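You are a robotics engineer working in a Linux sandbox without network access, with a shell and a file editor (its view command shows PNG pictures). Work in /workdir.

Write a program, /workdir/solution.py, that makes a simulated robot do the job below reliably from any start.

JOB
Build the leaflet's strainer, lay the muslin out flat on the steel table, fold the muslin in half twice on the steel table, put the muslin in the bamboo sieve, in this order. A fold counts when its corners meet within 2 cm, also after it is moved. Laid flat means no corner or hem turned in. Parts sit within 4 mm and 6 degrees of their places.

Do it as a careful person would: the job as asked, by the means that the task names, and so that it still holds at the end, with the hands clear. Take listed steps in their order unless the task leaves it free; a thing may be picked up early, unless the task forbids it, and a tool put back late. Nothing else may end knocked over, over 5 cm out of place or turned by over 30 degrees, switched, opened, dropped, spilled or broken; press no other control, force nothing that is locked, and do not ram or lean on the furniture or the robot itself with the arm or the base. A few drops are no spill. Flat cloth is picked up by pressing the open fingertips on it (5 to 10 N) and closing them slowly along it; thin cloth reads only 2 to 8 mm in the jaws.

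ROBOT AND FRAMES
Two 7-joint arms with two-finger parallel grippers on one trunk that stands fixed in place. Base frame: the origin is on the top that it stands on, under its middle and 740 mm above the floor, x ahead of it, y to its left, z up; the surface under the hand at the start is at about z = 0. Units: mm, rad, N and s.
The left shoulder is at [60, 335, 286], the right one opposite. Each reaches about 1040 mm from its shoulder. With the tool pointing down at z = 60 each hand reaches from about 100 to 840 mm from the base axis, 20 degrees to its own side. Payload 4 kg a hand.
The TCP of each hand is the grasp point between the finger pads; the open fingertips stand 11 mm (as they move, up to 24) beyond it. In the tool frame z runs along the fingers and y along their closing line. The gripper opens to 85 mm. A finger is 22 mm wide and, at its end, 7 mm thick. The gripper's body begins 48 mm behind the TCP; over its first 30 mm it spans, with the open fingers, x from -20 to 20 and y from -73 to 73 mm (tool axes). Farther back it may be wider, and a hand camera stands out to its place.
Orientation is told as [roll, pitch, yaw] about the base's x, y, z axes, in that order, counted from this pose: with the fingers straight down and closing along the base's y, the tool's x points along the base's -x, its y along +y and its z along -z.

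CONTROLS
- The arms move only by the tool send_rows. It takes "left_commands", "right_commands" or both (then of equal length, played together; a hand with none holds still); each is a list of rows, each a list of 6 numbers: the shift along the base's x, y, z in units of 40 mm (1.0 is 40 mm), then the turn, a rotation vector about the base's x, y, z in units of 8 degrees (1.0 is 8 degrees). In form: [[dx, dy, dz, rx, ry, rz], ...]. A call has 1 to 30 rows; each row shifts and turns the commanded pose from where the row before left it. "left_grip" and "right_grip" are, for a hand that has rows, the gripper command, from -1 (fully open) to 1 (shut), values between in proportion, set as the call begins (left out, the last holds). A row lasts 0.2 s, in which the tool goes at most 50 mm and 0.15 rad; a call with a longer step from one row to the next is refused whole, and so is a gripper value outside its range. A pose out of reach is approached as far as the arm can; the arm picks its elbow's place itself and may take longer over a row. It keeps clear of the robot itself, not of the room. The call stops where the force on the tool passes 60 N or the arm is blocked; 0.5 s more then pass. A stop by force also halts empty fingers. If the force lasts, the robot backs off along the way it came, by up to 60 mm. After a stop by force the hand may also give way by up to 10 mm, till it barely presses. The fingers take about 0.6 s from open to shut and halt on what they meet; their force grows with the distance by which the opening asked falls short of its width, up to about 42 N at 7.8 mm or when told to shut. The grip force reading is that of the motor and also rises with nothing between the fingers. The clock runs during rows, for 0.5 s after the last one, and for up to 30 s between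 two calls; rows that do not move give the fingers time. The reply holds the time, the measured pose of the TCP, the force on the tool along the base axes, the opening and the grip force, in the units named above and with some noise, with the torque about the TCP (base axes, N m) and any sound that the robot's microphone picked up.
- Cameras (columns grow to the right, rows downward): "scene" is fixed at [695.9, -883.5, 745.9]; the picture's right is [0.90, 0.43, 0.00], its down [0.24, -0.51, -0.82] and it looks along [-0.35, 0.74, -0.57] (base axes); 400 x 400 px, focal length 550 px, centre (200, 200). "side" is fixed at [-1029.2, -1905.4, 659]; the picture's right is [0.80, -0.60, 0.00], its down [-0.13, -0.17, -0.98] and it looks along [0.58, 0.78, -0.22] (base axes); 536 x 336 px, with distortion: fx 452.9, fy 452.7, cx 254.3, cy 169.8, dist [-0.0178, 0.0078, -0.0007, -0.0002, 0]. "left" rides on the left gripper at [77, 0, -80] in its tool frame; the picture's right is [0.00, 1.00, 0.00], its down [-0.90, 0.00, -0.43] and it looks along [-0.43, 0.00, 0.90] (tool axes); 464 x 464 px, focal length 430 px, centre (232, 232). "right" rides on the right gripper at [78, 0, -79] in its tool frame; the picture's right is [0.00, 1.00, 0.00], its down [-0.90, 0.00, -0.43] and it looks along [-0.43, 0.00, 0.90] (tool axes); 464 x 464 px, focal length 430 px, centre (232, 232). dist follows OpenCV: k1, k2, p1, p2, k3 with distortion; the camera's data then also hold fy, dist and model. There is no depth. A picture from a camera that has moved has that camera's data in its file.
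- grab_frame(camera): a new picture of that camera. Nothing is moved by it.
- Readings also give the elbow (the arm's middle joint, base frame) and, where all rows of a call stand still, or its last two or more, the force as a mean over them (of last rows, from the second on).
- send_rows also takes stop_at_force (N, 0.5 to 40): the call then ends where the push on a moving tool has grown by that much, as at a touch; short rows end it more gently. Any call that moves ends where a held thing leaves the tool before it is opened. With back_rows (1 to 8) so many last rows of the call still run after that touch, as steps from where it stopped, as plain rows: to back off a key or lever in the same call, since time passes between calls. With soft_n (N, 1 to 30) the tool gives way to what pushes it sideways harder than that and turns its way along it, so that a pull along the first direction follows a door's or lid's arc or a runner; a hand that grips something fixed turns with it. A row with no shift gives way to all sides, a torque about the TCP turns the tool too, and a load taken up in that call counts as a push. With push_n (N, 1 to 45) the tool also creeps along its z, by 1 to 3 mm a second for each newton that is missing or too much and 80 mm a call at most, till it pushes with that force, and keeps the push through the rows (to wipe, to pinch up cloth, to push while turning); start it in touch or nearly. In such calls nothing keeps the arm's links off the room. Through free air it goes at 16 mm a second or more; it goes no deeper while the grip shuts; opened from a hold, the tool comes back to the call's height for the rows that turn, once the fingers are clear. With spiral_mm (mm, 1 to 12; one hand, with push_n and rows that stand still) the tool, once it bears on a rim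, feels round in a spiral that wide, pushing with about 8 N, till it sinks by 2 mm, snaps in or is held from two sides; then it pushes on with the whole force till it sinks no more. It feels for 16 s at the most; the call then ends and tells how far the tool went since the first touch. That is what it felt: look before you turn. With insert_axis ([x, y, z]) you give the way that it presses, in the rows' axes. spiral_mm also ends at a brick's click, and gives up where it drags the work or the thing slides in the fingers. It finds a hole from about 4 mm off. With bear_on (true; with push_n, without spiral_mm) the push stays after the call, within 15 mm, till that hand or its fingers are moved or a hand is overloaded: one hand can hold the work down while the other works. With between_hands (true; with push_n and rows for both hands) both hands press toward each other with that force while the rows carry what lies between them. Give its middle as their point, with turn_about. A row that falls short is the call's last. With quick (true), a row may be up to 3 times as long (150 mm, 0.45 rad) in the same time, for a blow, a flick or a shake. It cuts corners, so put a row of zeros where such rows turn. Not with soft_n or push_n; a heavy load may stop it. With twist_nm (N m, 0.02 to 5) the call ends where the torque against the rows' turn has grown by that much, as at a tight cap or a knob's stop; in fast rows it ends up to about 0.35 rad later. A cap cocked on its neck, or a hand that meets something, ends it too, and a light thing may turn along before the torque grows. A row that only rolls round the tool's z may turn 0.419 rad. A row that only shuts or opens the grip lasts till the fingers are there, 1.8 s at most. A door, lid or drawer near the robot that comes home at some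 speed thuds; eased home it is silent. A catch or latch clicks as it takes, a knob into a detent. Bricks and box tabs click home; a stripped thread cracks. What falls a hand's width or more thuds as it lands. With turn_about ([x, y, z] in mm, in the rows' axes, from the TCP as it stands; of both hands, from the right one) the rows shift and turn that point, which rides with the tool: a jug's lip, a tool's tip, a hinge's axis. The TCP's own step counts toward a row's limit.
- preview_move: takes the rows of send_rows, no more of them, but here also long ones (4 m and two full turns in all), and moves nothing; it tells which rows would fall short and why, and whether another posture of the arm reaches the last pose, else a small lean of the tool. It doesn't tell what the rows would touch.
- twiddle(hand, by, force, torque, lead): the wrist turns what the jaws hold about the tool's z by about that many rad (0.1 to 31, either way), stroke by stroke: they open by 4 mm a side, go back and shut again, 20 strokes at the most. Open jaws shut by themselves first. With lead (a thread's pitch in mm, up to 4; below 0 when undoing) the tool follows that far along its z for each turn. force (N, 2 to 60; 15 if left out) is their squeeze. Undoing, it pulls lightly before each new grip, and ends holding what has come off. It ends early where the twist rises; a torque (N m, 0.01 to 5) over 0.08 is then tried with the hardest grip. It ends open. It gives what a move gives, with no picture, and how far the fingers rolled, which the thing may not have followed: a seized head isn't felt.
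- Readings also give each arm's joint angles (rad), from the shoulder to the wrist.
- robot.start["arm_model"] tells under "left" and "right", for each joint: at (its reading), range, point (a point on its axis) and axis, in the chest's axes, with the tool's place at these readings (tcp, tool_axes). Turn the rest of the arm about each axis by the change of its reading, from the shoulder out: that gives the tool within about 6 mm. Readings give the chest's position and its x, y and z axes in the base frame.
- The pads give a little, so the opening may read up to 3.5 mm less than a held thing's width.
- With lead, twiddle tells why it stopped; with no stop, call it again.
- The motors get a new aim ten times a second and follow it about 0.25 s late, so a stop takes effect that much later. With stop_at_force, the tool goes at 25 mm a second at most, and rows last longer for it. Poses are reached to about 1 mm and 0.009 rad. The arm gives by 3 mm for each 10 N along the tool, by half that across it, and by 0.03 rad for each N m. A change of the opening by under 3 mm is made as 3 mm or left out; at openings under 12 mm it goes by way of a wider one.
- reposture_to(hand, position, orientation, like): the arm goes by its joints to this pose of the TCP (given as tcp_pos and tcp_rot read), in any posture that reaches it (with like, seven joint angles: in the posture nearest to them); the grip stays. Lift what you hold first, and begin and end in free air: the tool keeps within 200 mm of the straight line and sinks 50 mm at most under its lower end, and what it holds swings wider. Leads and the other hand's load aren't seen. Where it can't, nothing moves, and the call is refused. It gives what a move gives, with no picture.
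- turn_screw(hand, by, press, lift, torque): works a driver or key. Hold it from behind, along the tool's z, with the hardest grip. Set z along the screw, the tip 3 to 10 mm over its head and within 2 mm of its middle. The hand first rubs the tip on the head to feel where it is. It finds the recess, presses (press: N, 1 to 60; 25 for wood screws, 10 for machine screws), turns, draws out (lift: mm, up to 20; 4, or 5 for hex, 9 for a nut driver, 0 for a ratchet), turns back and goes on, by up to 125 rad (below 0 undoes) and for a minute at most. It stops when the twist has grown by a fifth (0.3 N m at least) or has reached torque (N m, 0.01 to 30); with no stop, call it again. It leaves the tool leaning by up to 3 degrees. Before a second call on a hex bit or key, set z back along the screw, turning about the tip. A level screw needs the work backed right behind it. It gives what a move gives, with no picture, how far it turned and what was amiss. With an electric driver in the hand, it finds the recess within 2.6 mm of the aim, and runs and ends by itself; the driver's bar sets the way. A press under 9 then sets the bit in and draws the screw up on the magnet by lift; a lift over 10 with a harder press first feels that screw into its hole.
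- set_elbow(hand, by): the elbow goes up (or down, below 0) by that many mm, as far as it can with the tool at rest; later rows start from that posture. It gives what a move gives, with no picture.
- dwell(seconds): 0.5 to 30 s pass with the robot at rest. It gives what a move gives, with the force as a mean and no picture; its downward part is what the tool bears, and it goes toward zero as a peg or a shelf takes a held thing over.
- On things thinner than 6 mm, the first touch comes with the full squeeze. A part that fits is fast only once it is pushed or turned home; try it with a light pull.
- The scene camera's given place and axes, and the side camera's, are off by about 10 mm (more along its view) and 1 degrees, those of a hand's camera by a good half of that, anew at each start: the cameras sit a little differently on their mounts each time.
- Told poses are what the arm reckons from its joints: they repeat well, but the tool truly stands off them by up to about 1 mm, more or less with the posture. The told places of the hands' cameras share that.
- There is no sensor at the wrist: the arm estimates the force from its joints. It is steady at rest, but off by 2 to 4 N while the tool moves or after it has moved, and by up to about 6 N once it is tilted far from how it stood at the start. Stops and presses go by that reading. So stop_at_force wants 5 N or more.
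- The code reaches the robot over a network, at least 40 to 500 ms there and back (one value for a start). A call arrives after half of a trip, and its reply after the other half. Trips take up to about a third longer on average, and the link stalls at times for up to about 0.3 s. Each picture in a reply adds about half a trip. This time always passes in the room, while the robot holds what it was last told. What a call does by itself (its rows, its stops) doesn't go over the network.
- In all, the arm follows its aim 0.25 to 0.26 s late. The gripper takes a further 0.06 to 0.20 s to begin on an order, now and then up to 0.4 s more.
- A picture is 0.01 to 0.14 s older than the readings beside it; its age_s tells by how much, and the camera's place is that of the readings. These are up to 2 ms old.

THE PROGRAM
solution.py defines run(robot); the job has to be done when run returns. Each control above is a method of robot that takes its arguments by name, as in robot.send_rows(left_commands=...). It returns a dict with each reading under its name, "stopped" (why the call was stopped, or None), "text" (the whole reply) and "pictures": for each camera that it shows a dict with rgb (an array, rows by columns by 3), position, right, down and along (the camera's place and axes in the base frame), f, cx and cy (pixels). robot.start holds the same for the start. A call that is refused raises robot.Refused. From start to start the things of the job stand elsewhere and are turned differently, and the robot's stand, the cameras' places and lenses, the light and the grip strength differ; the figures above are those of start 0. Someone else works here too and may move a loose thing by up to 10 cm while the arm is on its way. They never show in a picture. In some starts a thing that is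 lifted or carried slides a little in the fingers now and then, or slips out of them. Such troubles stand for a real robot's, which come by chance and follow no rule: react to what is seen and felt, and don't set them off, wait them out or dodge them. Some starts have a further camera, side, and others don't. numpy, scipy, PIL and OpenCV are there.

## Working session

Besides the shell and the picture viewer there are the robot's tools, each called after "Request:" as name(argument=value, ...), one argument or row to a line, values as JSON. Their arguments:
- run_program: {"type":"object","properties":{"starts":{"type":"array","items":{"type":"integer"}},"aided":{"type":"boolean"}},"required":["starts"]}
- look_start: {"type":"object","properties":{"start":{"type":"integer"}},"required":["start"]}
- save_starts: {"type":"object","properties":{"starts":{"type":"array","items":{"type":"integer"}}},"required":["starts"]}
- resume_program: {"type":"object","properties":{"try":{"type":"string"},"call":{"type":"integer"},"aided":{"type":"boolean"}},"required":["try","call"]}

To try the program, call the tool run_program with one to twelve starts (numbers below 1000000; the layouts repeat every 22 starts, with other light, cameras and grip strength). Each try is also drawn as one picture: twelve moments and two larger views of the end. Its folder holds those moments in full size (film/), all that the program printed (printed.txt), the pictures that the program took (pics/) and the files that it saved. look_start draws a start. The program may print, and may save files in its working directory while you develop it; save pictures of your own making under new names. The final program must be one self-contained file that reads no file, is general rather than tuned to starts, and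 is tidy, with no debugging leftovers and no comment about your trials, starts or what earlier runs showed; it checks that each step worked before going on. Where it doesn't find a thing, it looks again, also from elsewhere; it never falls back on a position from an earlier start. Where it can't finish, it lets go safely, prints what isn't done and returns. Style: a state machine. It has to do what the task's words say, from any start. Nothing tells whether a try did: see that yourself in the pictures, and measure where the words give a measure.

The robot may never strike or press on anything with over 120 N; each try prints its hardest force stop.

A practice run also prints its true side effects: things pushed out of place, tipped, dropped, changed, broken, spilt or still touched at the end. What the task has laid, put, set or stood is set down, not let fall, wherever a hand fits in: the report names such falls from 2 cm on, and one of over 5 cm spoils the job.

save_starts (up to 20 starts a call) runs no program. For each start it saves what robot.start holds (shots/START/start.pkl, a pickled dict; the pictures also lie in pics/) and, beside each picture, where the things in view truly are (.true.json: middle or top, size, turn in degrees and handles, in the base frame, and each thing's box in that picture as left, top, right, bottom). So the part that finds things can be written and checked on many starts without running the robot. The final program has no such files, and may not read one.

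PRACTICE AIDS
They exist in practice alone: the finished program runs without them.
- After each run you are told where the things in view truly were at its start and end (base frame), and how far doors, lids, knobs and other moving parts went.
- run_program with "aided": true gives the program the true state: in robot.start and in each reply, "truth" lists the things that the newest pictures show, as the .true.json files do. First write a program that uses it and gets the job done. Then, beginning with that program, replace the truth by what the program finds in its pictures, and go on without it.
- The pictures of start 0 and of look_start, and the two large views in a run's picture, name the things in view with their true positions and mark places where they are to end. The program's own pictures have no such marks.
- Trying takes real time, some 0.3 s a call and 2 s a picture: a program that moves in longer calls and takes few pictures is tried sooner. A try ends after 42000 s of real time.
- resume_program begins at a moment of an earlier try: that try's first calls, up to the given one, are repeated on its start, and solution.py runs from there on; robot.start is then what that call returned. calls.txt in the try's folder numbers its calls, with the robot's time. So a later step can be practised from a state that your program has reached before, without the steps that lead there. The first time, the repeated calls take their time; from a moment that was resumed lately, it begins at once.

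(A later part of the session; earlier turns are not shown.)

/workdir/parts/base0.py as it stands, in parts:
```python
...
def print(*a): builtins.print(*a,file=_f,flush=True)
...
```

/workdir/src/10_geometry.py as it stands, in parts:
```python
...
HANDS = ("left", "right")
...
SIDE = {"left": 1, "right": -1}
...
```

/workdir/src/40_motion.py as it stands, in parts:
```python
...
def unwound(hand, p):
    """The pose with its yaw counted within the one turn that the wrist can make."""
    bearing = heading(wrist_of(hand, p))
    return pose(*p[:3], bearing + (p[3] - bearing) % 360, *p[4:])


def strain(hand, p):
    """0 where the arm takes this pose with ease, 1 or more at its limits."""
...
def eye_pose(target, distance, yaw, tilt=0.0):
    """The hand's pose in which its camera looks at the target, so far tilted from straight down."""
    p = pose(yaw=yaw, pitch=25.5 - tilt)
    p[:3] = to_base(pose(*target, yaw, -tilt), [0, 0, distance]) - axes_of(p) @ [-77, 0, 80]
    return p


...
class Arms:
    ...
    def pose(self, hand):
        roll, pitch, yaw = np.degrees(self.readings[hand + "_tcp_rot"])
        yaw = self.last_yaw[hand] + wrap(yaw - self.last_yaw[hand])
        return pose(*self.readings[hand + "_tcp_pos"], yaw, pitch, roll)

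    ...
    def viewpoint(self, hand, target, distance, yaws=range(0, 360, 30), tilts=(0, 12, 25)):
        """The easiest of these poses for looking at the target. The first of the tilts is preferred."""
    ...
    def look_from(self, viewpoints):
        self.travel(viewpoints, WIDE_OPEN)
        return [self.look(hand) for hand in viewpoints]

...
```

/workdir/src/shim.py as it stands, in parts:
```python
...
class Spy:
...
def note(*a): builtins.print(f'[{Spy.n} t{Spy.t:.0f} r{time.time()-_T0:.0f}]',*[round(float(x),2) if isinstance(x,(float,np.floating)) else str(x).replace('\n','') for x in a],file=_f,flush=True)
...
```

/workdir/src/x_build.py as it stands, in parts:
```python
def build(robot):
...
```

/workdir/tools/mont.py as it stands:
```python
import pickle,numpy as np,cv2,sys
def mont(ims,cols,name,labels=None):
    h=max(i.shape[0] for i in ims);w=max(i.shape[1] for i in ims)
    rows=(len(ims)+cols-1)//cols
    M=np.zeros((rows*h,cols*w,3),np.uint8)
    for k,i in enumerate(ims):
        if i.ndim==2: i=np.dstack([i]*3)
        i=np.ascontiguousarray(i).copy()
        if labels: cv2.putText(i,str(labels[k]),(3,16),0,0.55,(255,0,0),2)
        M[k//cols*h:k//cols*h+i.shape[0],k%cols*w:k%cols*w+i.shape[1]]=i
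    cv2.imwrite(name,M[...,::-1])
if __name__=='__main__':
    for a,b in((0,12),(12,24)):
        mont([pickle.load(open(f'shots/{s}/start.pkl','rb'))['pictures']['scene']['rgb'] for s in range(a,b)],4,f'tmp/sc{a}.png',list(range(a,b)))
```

```bash
cd /workdir && cat src/50_strainer.py src/shim.py src/x_build.py tmp/r.py tools/mk.sh tools/lg.sh tools/pk.py tools/lib.py
```

```text
# ---------------------------------------------------------------- the strainer

# Where the leaflet puts the parts, in the pan's frame.
SEATS = {BATTEN: (pose(0, -55, 66), pose(0, 55, 66)), SIEVE: (pose(0, 0, 83),)}
GRIPPED_WIDTH = {BATTEN: (12, 18), SIEVE: (4.5, 11)}
PART_OPENING = 32
# Views of the table (x, y, yaw, tilt), for the left and the right camera together.
LOOKOUTS = (((510, 290, 150, 0), (400, -280, 240, 10)), ((240, 270, 150, 25), (330, -20, 270, 10)))
MORE_LOOKOUTS = (((560, 200, 210, 0), (200, -250, 210, 30)), ((220, 60, 180, 25), (530, -400, 180, 0)))


def lookout(x, y, yaw, tilt):
    return eye_pose((x, y, 0), 540, yaw, tilt)


def holds_of(shape):
    """The ways to grip a part, as the hand's pose in its frame."""
    for flip, pitch in itertools.product((0, 180), (0, 10, -10, 20, -20, 28, -28)):
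        tips = 24 * np.cos(np.radians(pitch)) + 11 * abs(np.sin(np.radians(pitch)))
        if shape is BATTEN:
            yield from (pose(x, 0, tips + 3, flip, pitch) for x in (0, 20, -20, 40, -40))
        else:
            yield from (pose(*103.5 * direction(wall), tips + 11, wall + 90 + flip, pitch) for wall in range(0, 360, 90))


def balls_of(thing, holder):
    """Balls along a part's lower edges, in the frame of the hand that holds it."""
    x, y, _ = thing.shape.size / 2 - 8
    points = [(a, b, 12) for a in np.linspace(-x, x, 7) for b in np.linspace(-y, y, int(y / 30) + 2)]
    return np.column_stack([to_local(holder, to_base(thing.pose, points)), np.full(len(points), 12)])


class Strainer:
    """Finds the pan, the battens and the sieve, and puts them together."""

    def __init__(self, arms, room):
        self.arms, self.room = arms, room
        self.pan = self.leaflet = None
        self.parts = {BATTEN: [], SIEVE: []}

    def sweep(self, lookouts):
        return [view for pair in lookouts
                for view in self.arms.look_from({hand: lookout(*where) for hand, where in zip(HANDS, pair)})]

    def survey(self):
        """Learns how the cameras sit, from the pan and the sieve, and where the leaflet and the table's edges are."""
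        arms = self.arms
        for hand, where in zip(HANDS, LOOKOUTS[0]):
            arms.mounts[hand][:] = 0
            arms.reposture(hand, lookout(*where))
        views = self.sweep(LOOKOUTS)
        marks = candidates(SIEVE, views, count=1) + candidates(PAN, views, count=1)
        if len(marks) < 2:
            raise Setback("the pan or the sieve is not in view")
        for turn, distance in ((-80, 340), (0, 440), (80, 340)):
            views += arms.look_from({
                hand: arms.viewpoint(hand, at_height(mark.pose, mark.shape.size[2]), distance,
                                     180 + SIDE[hand] * turn + np.arange(-30, 31, 15), (0, 12, 25, 35))
                for hand, mark in zip(HANDS, marks)})
        fit(marks, views, (26, 20, 14, 7, 4, 3), calibrate=True)
        if min(mark.match for mark in marks) < 0.7:
            raise Setback("the pictures of the pan and the sieve do not agree")
        self.pan = marks[1]
        self.leaflet = find_leaflet(views) or find_leaflet(views + self.sweep(MORE_LOOKOUTS))
        if self.leaflet is None:
            raise Setback("the leaflet is not in view")
        for view in views:
            view.hide(self.leaflet.solids(8)[0])
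        table = find_table(views)
        if table is None:
            raise Setback("the steel table is not in view")
        self.room.wall, self.room.right_edge, self.room.left_edge = table
        self.room.things = [self.leaflet, self.pan]

    def inspect_pan(self):
        """Measures the pan and whatever lies on it."""
        self.arms.park("left")
        top = at_height(self.pan.pose, 75)
        views = [self.arms.look_at("right", top - [0, 45, 0], 370, [270], [tilt]) for tilt in (0, 52)]
        for shape in (SIEVE, BATTEN):
            found = find(shape, views, SEATS[shape][0][2], ANYHOW)
            self.parts[shape] = [part for part in found if part.pose[2] > 40 and length(part.pose[:2] - top[:2]) < 110]
            for part, view in itertools.product(self.parts[shape], views):
                for solid in part.solids():
                    view.hide(solid)
            if self.parts[SIEVE]:
                break
        pan = Thing(PAN, self.pan.pose.copy())
        fit([pan], views, (7, 4, 3))
        note('panfit', pan.pose, pan.seen, pan.match)
        if pan.match < 0.55 or length(pan.pose - self.pan.pose) > 12:
            self.pan = (candidates(PAN, self.sweep(LOOKOUTS), count=1) or [self.pan])[0]
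            raise Setback("the pan is not where it was")
        self.pan = pan
        self.update_room()

    def find_loose_parts(self):
        """Looks over the table for the parts that are not on the pan."""
        views, loose = [], {}
        for lookouts in (LOOKOUTS, MORE_LOOKOUTS):
            for view in self.sweep(lookouts):
                for solid in (self.leaflet.solids(8)[0], self.pan.solids(18)[0]):
                    view.hide(solid)
                views.append(view)
            loose = {shape: find(shape, views)[:len(seats) - len(self.parts[shape])] for shape, seats in SEATS.items()}
            if all(len(self.parts[shape] + loose[shape]) == len(seats) for shape, seats in SEATS.items()):
                break
        for shape in SEATS:
            self.parts[shape] += loose[shape]
        self.update_room()

    def update_room(self):
        self.room.things = [self.leaflet, self.pan] + self.parts[BATTEN] + self.parts[SIEVE]

    def sits(self, part, seat):
        off = part.pose - placed(self.pan.pose, seat)
        return length(off[:2]) < 3 and abs(off[2]) < 3.5 and abs(wrap(off[3], part.shape.period)) < 3

    def free_seats(self, shape):
        return [seat for seat in SEATS[shape] if not any(self.sits(part, seat) for part in self.parts[shape])]

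    def plan(self, part, seat, hands=HANDS):
        """The easiest way to bring the part to its seat: the cost, the hand, its hold and the seat, turned to suit."""
        def cost(hand, p, ignore):
            tight = max(0, 8 - self.room.clearance(hand_balls(p, PART_OPENING), ignore))
            return max(strain(hand, p), strain(hand, p + pose(z=max(40, 140 - p[2])))) ** 3 + tight / 8

        plans = []
        for hand, hold in itertools.product(hands, holds_of(part.shape)):
            pick = unwound(hand, placed(part.pose, hold))
            awkward = cost(hand, pick, [part]) + abs(hold[4]) / 200 + abs(hold[0]) / 150 * (part.shape is BATTEN)
            for turned in (seat - pose(yaw=hold[3]), seat - pose(yaw=hold[3] + 180)):
                put = unwound(hand, placed(placed(self.pan.pose, turned), hold))
                plans.append((awkward + cost(hand, put, [part, self.pan] + self.parts[BATTEN]) + abs(put[3] - pick[3]) / 900,
                              hand, hold, turned))
        return min(plans, key=lambda plan: plan[0])

    def add(self, shape):
        """Puts one more part of this shape in its place."""
        self.find_loose_parts()
        seats = self.free_seats(shape)
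        parts = [part for part in self.parts[shape] if not any(self.sits(part, seat) for seat in SEATS[shape])]
        if not parts:
            raise Setback(f"no loose {shape.name} is in view")
        pairings = [[(part, self.plan(part, seat)) for part, seat in zip(parts, order)] for order in itertools.permutations(seats)]
        pairing = min(pairings, key=lambda pairs: sum(plan[0] for _, plan in pairs))
        part, (_, hand, hold, seat) = min(pairing, key=lambda pair: pair[0].pose[0] - 10 * pair[0].pose[2])
        self.arms.park(OTHER[hand])
        grasp = self.pick(hand, part, hold)
        try:
            self.seat(hand, part, grasp, seat)
        except Slipped:
            raise
        except Setback:
            self.put_back(hand, part, grasp)
            raise

    def pick(self, hand, part, hold):
        arms, yaw = self.arms, part.pose[3]
        fit([part], [arms.look_at(hand, part.pose[:3], 330, yaw + np.array([60, 90, 120, 240, 270, 300]))])
        grasp = unwound(hand, placed(part.pose, hold))
        arms.travel({hand: grasp + pose(z=75)}, PART_OPENING)
        close_up = Thing(part.shape, part.pose.copy(), pose(4, 4, 0.01, 2, 0.01, 0.01))
        fit([close_up], [arms.look(hand)], (6, 4, 3))
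        if not part.found or close_up.match < 0.45 or length(close_up.pose - part.pose) > 5:
            raise Setback(f"the {part.shape.name} is not where it was")
        arms.move({hand: grasp + pose(z=40)}, rest=0)
        if arms.move({hand: grasp}, step=5, stop_at_force=12):
            raise Setback(f"the fingers met something above the {part.shape.name}")
        arms.grip([hand], 0, rest=1)
        self.check_grip(hand, part)
        return grasp

    def check_grip(self, hand, part):
        low, high = GRIPPED_WIDTH[part.shape]
        if not low < self.arms.opening(hand) < high:
            raise Slipped(f"the {part.shape.name} is not between the fingers")

    def carry(self, hand, part, grasp, goal):
        arms = self.arms
        up = arms.pose(hand)
        up[2] = max(goal[2], up[2] + 30)
        route = arms.route(hand, up, goal, balls_of(part, grasp), [part])
        arms.move({hand: [up] + route}, step=35, rest=2)
        self.check_grip(hand, part)
        arms.check_arrival({hand: goal})

    def measure_held(self, hand, part, grasp):
        """Looks with the other camera where the held part and the pan under it are."""
        arms, watcher = self.arms, OTHER[hand]
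        expected = placed(arms.pose(hand), seen_from(grasp, part.pose))
        view = arms.look_at(watcher, at_height(expected, 110), 420, [180 + 90 * SIDE[watcher]], [45])
        arms.park(watcher)
        along = direction(arms.pose(hand)[3])
        slides = [(other.pose - expected)[:2] @ along for other in candidates(part.shape, [view], expected[2])]
        play = pose(*(0.1 + 20 * np.abs(along)), 3, 0.05, 5, 5 if part.shape is SIEVE else 0.01)
        guesses = [Thing(part.shape, expected + pose(*slide * along), play)
                   for slide in [0] + slides if abs(slide) < 110]
        for guess in guesses:
            fit([guess], [view], (16, 10, 5, 3))
        held = max(guesses, key=lambda guess: guess.match)
        for solid in held.solids():
            view.hide(solid)
        pan = Thing(PAN, self.pan.pose.copy(), pose(3, 0.1, 0.01, 0.05, 0.01, 0.01))
        fit([pan], [view], (4, 3))
        note('held', [(g.pose, round(g.match, 2)) for g in guesses], 'expected', expected, 'pan', pan.pose[:2], pan.match, true('sieve'))
        if pan.match < 0.35 or not held.found:
            raise Setback(f"the pan or the held {part.shape.name} is not where it was")
        return held, pan

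    def seat(self, hand, part, grasp, seat):
        """Lowers the part into its seat, and feels for the notches if it stops short of them."""
        arms = self.arms
        hover = placed(placed(self.pan.pose, seat), seen_from(part.pose, grasp)) + pose(z=50)
        self.carry(hand, part, grasp, unwound(hand, hover))
        held, pan = self.measure_held(hand, part, grasp)
        goal = placed(placed(pan.pose, seat), seen_from(held.pose, arms.pose(hand)))
        goal[3] = arms.pose(hand)[3] + wrap(goal[3] - arms.pose(hand)[3])
        for above in (22, 14):
            arms.move({hand: goal + pose(z=above)}, step=15)
        arms.check_arrival({hand: goal + pose(z=above)})
        touched = arms.move({hand: goal - pose(z=2)}, step=3, stop_at_force=8)
        note('touched', hand, goal, touched, arms.pose(hand) - goal, arms.force(hand), true('sieve'))
        if part.shape is BATTEN and arms.pose(hand)[2] > goal[2] + 3:
            arms.shift([hand], (0, 0, 0), push_n=8, spiral_mm=4, insert_axis=[0, 0, -1])
            note('spiral', arms.pose(hand) - goal, true('sieve'))
        self.let_go(hand)

    def put_back(self, hand, part, grasp):
        self.arms.park(OTHER[hand])
        self.carry(hand, part, grasp, grasp + pose(z=110))
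        self.arms.move({hand: grasp + pose(z=20)})
        self.arms.move({hand: grasp}, step=4, stop_at_force=9)
        self.let_go(hand)

    def let_go(self, hand):
        self.arms.grip([hand], PART_OPENING, rest=1)
        self.arms.shift([hand], (0, 0, 70), step=25)

# ---- practice shim
import pickle, time, builtins, traceback, sys
np.set_printoptions(precision=1,suppress=True,linewidth=250)
_f=open('log.txt','w'); _T0=time.time()
class Spy:
    n=0; t=0; truth={}
    def __init__(s,r):
        s.r=r; s.Refused=r.Refused; s.start=r.start
        if 'left_tcp_pos' not in s.start: s.start=r.dwell(seconds=0.5)
        s.last=s.start
    def __getattr__(s,name):
        def call(**k):
            r=getattr(s.r,name)(**k); Spy.n+=1
            if r.get('truth'): Spy.truth=r['truth']
            if name=='grab_frame':
                fr=sys._getframe(1).f_locals.get('self')
                pickle.dump(dict(r,arms={a:b for a,b in s.last.items() if a!='pictures'},mounts=getattr(fr,'mounts',None)),open(f'p{Spy.n:03d}.pkl','wb'))
            elif 'left_tcp_pos' in r:
                s.last=r; Spy.t=r['t']
                extra=[l for l in r['text'].split('\n') if not l.startswith(('left_','right_','t:','chest','left joints','right joints')) and 'as much as was asked' not in l]
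                if extra or name!='send_rows': note('   !',name,str(extra)[:260])
            return r
        return call
def note(*a): builtins.print(f'[{Spy.n} t{Spy.t:.0f} r{time.time()-_T0:.0f}]',*[round(float(x),2) if isinstance(x,(float,np.floating)) else str(x).replace('\n','') for x in a],file=_f,flush=True)
def true(name):
    return [(t['centre'],t['yaw'],t['tilt']) if name!='muslin' else (np.array(t['own_corners'],int).tolist(),t['top_z'],t['lies_open']) for t in Spy.truth if name in t['name'] and 'centre' in t]
def build(robot):
    room=Room(); arms=Arms(robot,room); S=Strainer(arms,room)
    S.survey(); note('survey',arms.mounts,S.leaflet.pose,room.wall,room.right_edge,room.left_edge)
    for it in range(9):
        try:
            S.inspect_pan(); note('pan',S.pan.pose,S.pan.match,[(p.pose,round(p.match,2)) for k in SEATS for p in S.parts[k]],true('pan'),true('sieve'))
            if not S.free_seats(SIEVE): break
            S.add(BATTEN if S.free_seats(BATTEN) and not S.parts[SIEVE] else SIEVE)
        except Setback as e:
            note('SETBACK',e); print('setback',e)
            for h in HANDS:
                if arms.pose(h)[2]<200: S.let_go(h)
    pickle.dump(dict(mounts=arms.mounts,leaflet=S.leaflet.pose,pan=S.pan.pose,sieve=S.parts[SIEVE][0].pose,table=(room.wall,room.right_edge,room.left_edge)),open('state.pk','wb'))
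    arms.park(*HANDS); note('BUILT')
    return room,arms,S
def run(robot):
  try:
    room,arms,S=build(Spy(robot))
    c=np.array([300,S.pan.pose[1]+320,0])
    arms.look_at('right',c,460,[270],[0]); arms.look_at('right',c,460,[270],[20]); arms.look_at('right',c,460,[210],[20]); arms.park('right')
  except Exception as e: note(traceback.format_exc()); print('EXC',e)
#!/bin/bash
cd /workdir; cat src/[1-7]*.py src/shim.py "$@" > solution.py; python3 -c "import solution"
#!/bin/bash
# compact log
cat "$1/log.txt" | sed -E 's/np\.float64//g; s/array//g; s/\.0([],) ])/\1/g; s/ +/ /g; s/, /,/g; s/\[ /[/g; s/-0\. /0 /g; s/\. / /g' | grep -v "reposture_to \[\]" | cut -c1-${2:-260}
import sys,pickle,cv2,numpy as np,glob,os
sys.path.insert(0,'tools')
from mont import mont
cols=int(sys.argv[1]); sc=float(sys.argv[2]); names=sys.argv[3:]
ims=[]
for n in names:
    r=pickle.load(open(n,'rb'))
    cam,p=list(r['pictures'].items())[0]
    im=cv2.resize(p['rgb'],None,fx=sc,fy=sc,interpolation=cv2.INTER_CUBIC if sc>1 else cv2.INTER_AREA)
    for t in r.get('truth') or []:
        for i,c in enumerate(t.get('own_corners',[])):
            d=np.array(c)-p['position']; z=d@p['along']
            if z>0: cv2.circle(im,(int(sc*(p['cx']+p['f']*(d@p['right'])/z)),int(sc*(p['cy']+p['f']*(d@p['down'])/z))),4,[(255,0,0),(0,200,0),(0,0,255),(255,0,255)][i],1)
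    if cam in('left','right'): im=im[::-1,::-1]
    ims.append(im)
mont(ims,cols,'tmp/v.png',[n.split('/')[-2][-7:]+' '+os.path.basename(n)[:-4] for n in names])
import glob,pickle,sys,time
sys.path.insert(0,'/workdir/tools')
from mont import mont
for f in sorted(glob.glob('/workdir/src/[1-8]*.py')): exec(compile(open(f).read(),f,'exec'))
np.set_printoptions(precision=1,suppress=True,linewidth=200)
def load(f,mounts):
    r=pickle.load(open(f,'rb')); h,p=list(r['pictures'].items())[0]; a=r['arms']
    v=View(p,h,mounts[h]); rr=np.degrees(a[h+'_tcp_rot']); q=pose(*a[h+'_tcp_pos'],*rr[::-1])
    for b in finger_boxes(a[h+'_gripper_width']): v.hide(to_base(q,box_corners(b)))
    v.truth=r.get('truth'); v.arms=a
    return v
def draw(v,things,sc=1):
    im=cv2.resize(v.rgb.astype(np.uint8),None,fx=sc,fy=sc,interpolation=cv2.INTER_CUBIC)
    m=cv2.resize(v.clear,im.shape[1::-1])==0; im[m]=im[m]//2+np.array([0,60,0],np.uint8)
    for t in things:
        P,_=outline_points(t,v)
        for p in v.project(to_base(t.pose,P)): cv2.circle(im,tuple(int(x) for x in np.clip((p+.5)*sc,-1e4,1e4)),0 if sc<1.5 else 1,(0,255,0),-1)
    return im
def loadp(f):
    r=pickle.load(open(f,'rb')); return load(f,r['mounts'])
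def tr(v,name): return [t for t in v.truth if name in t['name'] and 'centre' in t]
```

View /workdir/start0/pics/000_scene.png

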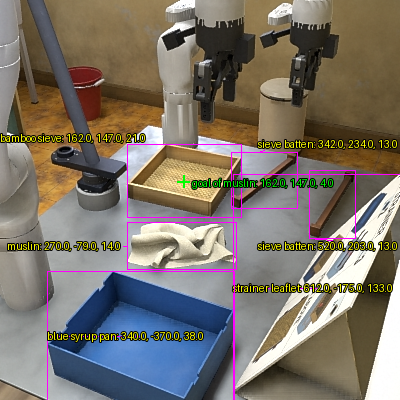

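```bash
cd /workdir && ls runs && ls runs/010_start0 | head -80 | tr '\n' ' ' && for s in 0 1 9 11 14 20; do ls runs/010_start$s/*.pkl | tail -3; done > tmp/l.txt; python3 tools/pk.py 6 0.6 $(cat tmp/l.txt); ls parts tmp | tr '\n' ' '
```

```text
003_start0
004_start0
005_start0
005_start1
005_start13
005_start20
005_start4
005_start8
006_start0
007_start11
007_start16
007_start21
007_start8
008_start1
008_start12
008_start14
008_start15
008_start17
008_start2
008_start20
008_start3
008_start7
008_start9
009_start0
009_start1
009_start11
009_start14
009_start16
009_start2
009_start20
009_start9
010_start0
010_start1
010_start11
010_start14
010_start20
010_start9
calls.txt film film.png log.txt p004.pkl p005.pkl p007.pkl p008.pkl p010.pkl p011.pkl p013.pkl p014.pkl p017.pkl p018.pkl p023.pkl p025.pkl p027.pkl p028.pkl p030.pkl p031.pkl p034.pkl p036.pkl p042.pkl p050.pkl p052.pkl p054.pkl p055.pkl p057.pkl p058.pkl p061.pkl p063.pkl p071.pkl p073.pkl p075.pkl p076.pkl p078.pkl p079.pkl p082.pkl p084.pkl p091.pkl p093.pkl p095.pkl p096.pkl p098.pkl p099.pkl p102.pkl p104.pkl p111.pkl p119.pkl p121.pkl p123.pkl p124.pkl p126.pkl p127.pkl p130.pkl p132.pkl p138.pkl p146.pkl p149.pkl p151.pkl p152.pkl p154.pkl p155.pkl p158.pkl p160.pkl p162.pkl p163.pkl p165.pkl p166.pkl p169.pkl p171.pkl p177.pkl p187.pkl p189.pkl p191.pkl p192.pkl p194.pkl p195.pkl p198.pkl p200.pkl parts: abuild.py base0.py cl0.py  tmp: l.txt r.py sc0.png sc12.png v.png 
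```

View /workdir/tmp/v.png

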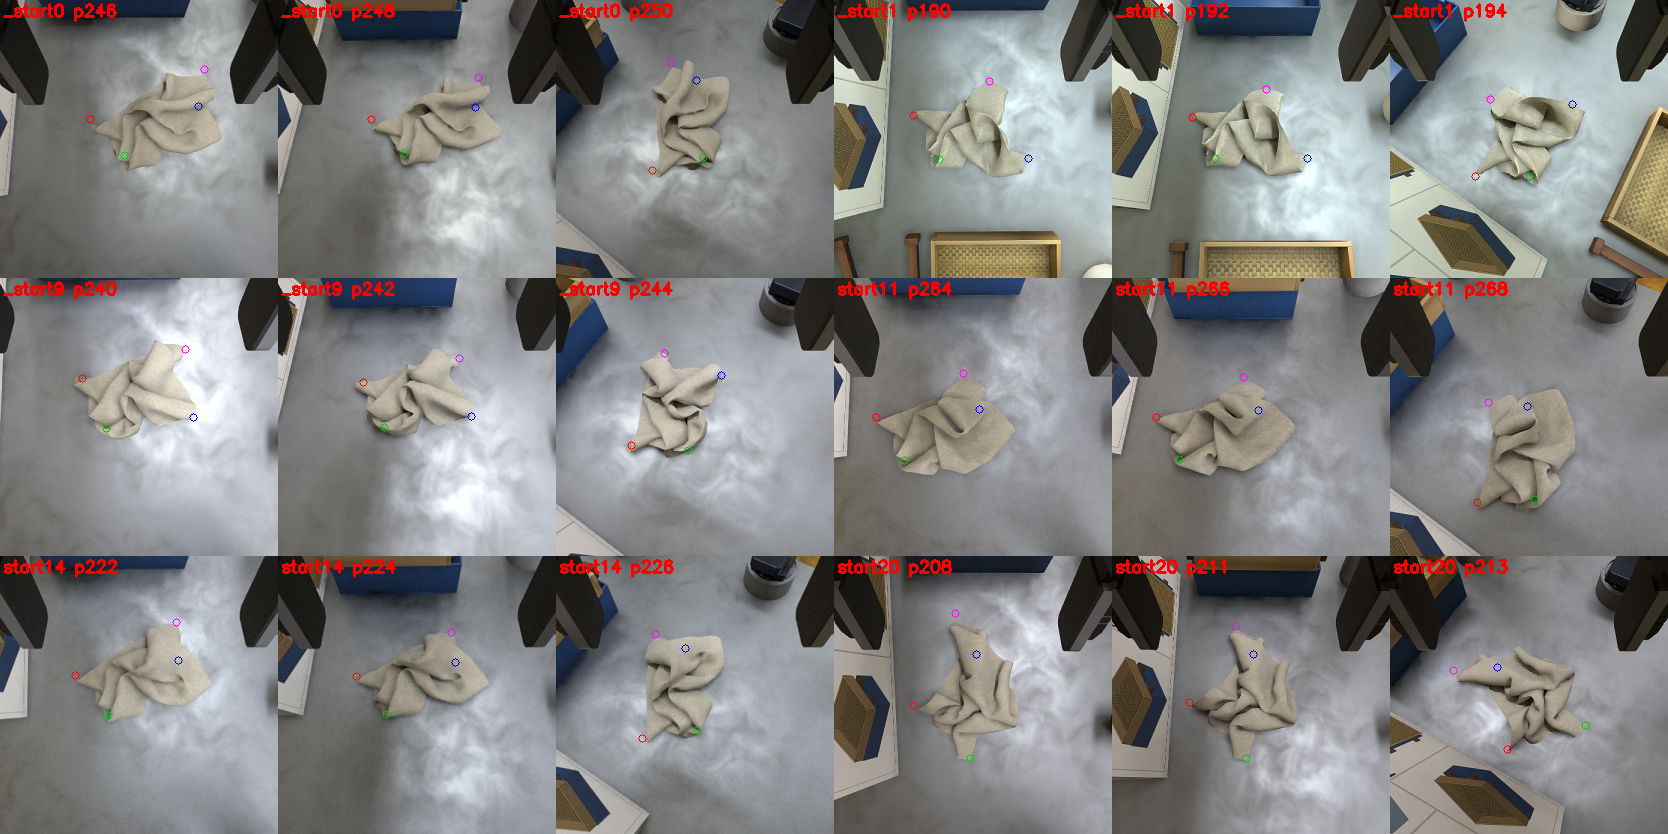

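```bash
cd /workdir && cat > tmp/r.py <<'E'
def run(robot):
  try:
    room,arms,S=build(Spy(robot))
    c=np.array([300,S.pan.pose[1]+340,0])
    for a in (45,15):
        vs={h:arms.viewpoint(h,c+[0,SIDE[h]*(60-a),0],500,[180+SIDE[h]*a],[20]) for h in HANDS}
        note(vs,[strain(h,vs[h]) for h in HANDS])
        arms.look_from(vs)
  except Exception as e: note(traceback.format_exc()); print('EXC',e)
E
tools/mk.sh src/x_build.py tmp/r.py; cat parts/cl0.py | head -120; python3 - <<'E'
exec(open('/workdir/tools/lib.py').read())
for cy in (-30,70,150):
  for h in HANDS:
    print(cy,h,[(y,[round(strain(h,unwound(h,eye_pose((300,cy,0),500,y,t))),1) for t in (0,12,25)]) for y in range(90,271,45)])
E
```

```text
SH={'left':np.array([60,335,286.]),'right':np.array([60,-335,286.])}
def reach(h,q): return np.linalg.norm(q[:3]+rot_of(q).apply([0,0,310])-SH[h])
def lean(h,p,yaw,pref=0,roll=0):
    for a in sorted(range(-40,41,2),key=lambda a:abs(a-pref)):
        q=pose(p,yaw,a,roll)
        if 262<reach(h,q)<720: return q
    return pose(p,yaw,pref,roll)
def snaps(A,tag,*cams):
    for c in cams: A.snap(c,f'p{A.n:03d}_{tag}')
def pinch(A,h,p,yaw,w=40,pref=0,steps=(0,),push=6):
    q=lean(h,(p[0],p[1],32),yaw,pref)
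    A.go(h,q+pose((0,0,60)),grip={h:w})
    A.go(h,q)
    A.by(h,(0,0,-20),step=3,stop_at_force=5); A.show('touch',h)
    A.by(h,(0,0,0),n=2,push_n=push)
    for s in steps:
        A.move(grip={h:s},n=2,push_n=push); A.show('close',h)
    A.cmd[h]=A.meas(h)
    A.by(h,(0,0,8)); A.show('lift',h)
def both(A,d,**k): return A.move(left=A.cmd['left']+pose(d),right=A.cmd['right']+pose(d),**k)
def top(A,tag,c):
    A.move(left=pose((330,450,300),90),right=pose((c[0],c[1],400),0,20),grip={'right':85});snaps(A,tag,'right');A.by('right',(0,0,0));return cloth(A,tag)
def arc(A,ends,H,n=24):
    ways={}
    for h,e in ends.items():
        s=A.cmd[h].copy(); ways[h]=[]
        for i in range(1,n+1):
            u=(1-np.cos(np.pi*i/n))/2
            ways[h].append(s+(e-s)*u+pose((0,0,H*(1-abs(2*u-1)**1.3))))
    return A.path(ways)
def U(v): v=np.array(v,float)[:2]; return v/np.linalg.norm(v)
-30 left [(90, [0.0, 0.0, np.float64(0.2)]), (135, [0.0, 0.0, np.float64(0.3)]), (180, [0.0, 0.0, np.float64(0.0)]), (225, [np.float64(0.5), 0.0, 0.0]), (270, [np.float64(1.6), np.float64(0.4), 0.0])]
-30 right [(90, [np.float64(1.1), np.float64(0.3), 0.0]), (135, [np.float64(0.2), 0.0, 0.0]), (180, [0.0, 0.0, 0.0]), (225, [np.float64(0.4), 0.0, 0.0]), (270, [0.0, 0.0, 0.0])]
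70 left [(90, [np.float64(0.1), 0.0, 0.0]), (135, [np.float64(0.7), 0.0, 0.0]), (180, [0.0, 0.0, 0.0]), (225, [np.float64(0.1), 0.0, 0.0]), (270, [np.float64(0.9), np.float64(0.2), 0.0])]
70 right [(90, [np.float64(2.2), np.float64(0.6), 0.0]), (135, [np.float64(0.7), np.float64(0.1), 0.0]), (180, [0.0, 0.0, np.float64(0.2)]), (225, [0.0, 0.0, np.float64(0.9)]), (270, [0.0, 0.0, np.float64(0.7)])]
150 left [(90, [np.float64(0.3), 0.0, 0.0]), (135, [np.float64(1.2), 0.0, 0.0]), (180, [np.float64(0.7), 0.0, 0.0]), (225, [0.0, 0.0, 0.0]), (270, [np.float64(0.6), np.float64(0.1), np.float64(0.2)])]
150 right [(90, [np.float64(2.8), np.float64(1.1), np.float64(0.2)]), (135, [np.float64(1.5), np.float64(0.6), 0.0]), (180, [np.float64(0.1), 0.0, np.float64(1.2)]), (225, [0.0, 0.0, np.float64(2.3)]), (270, [0.0, 0.0, np.float64(2.2)])]
```

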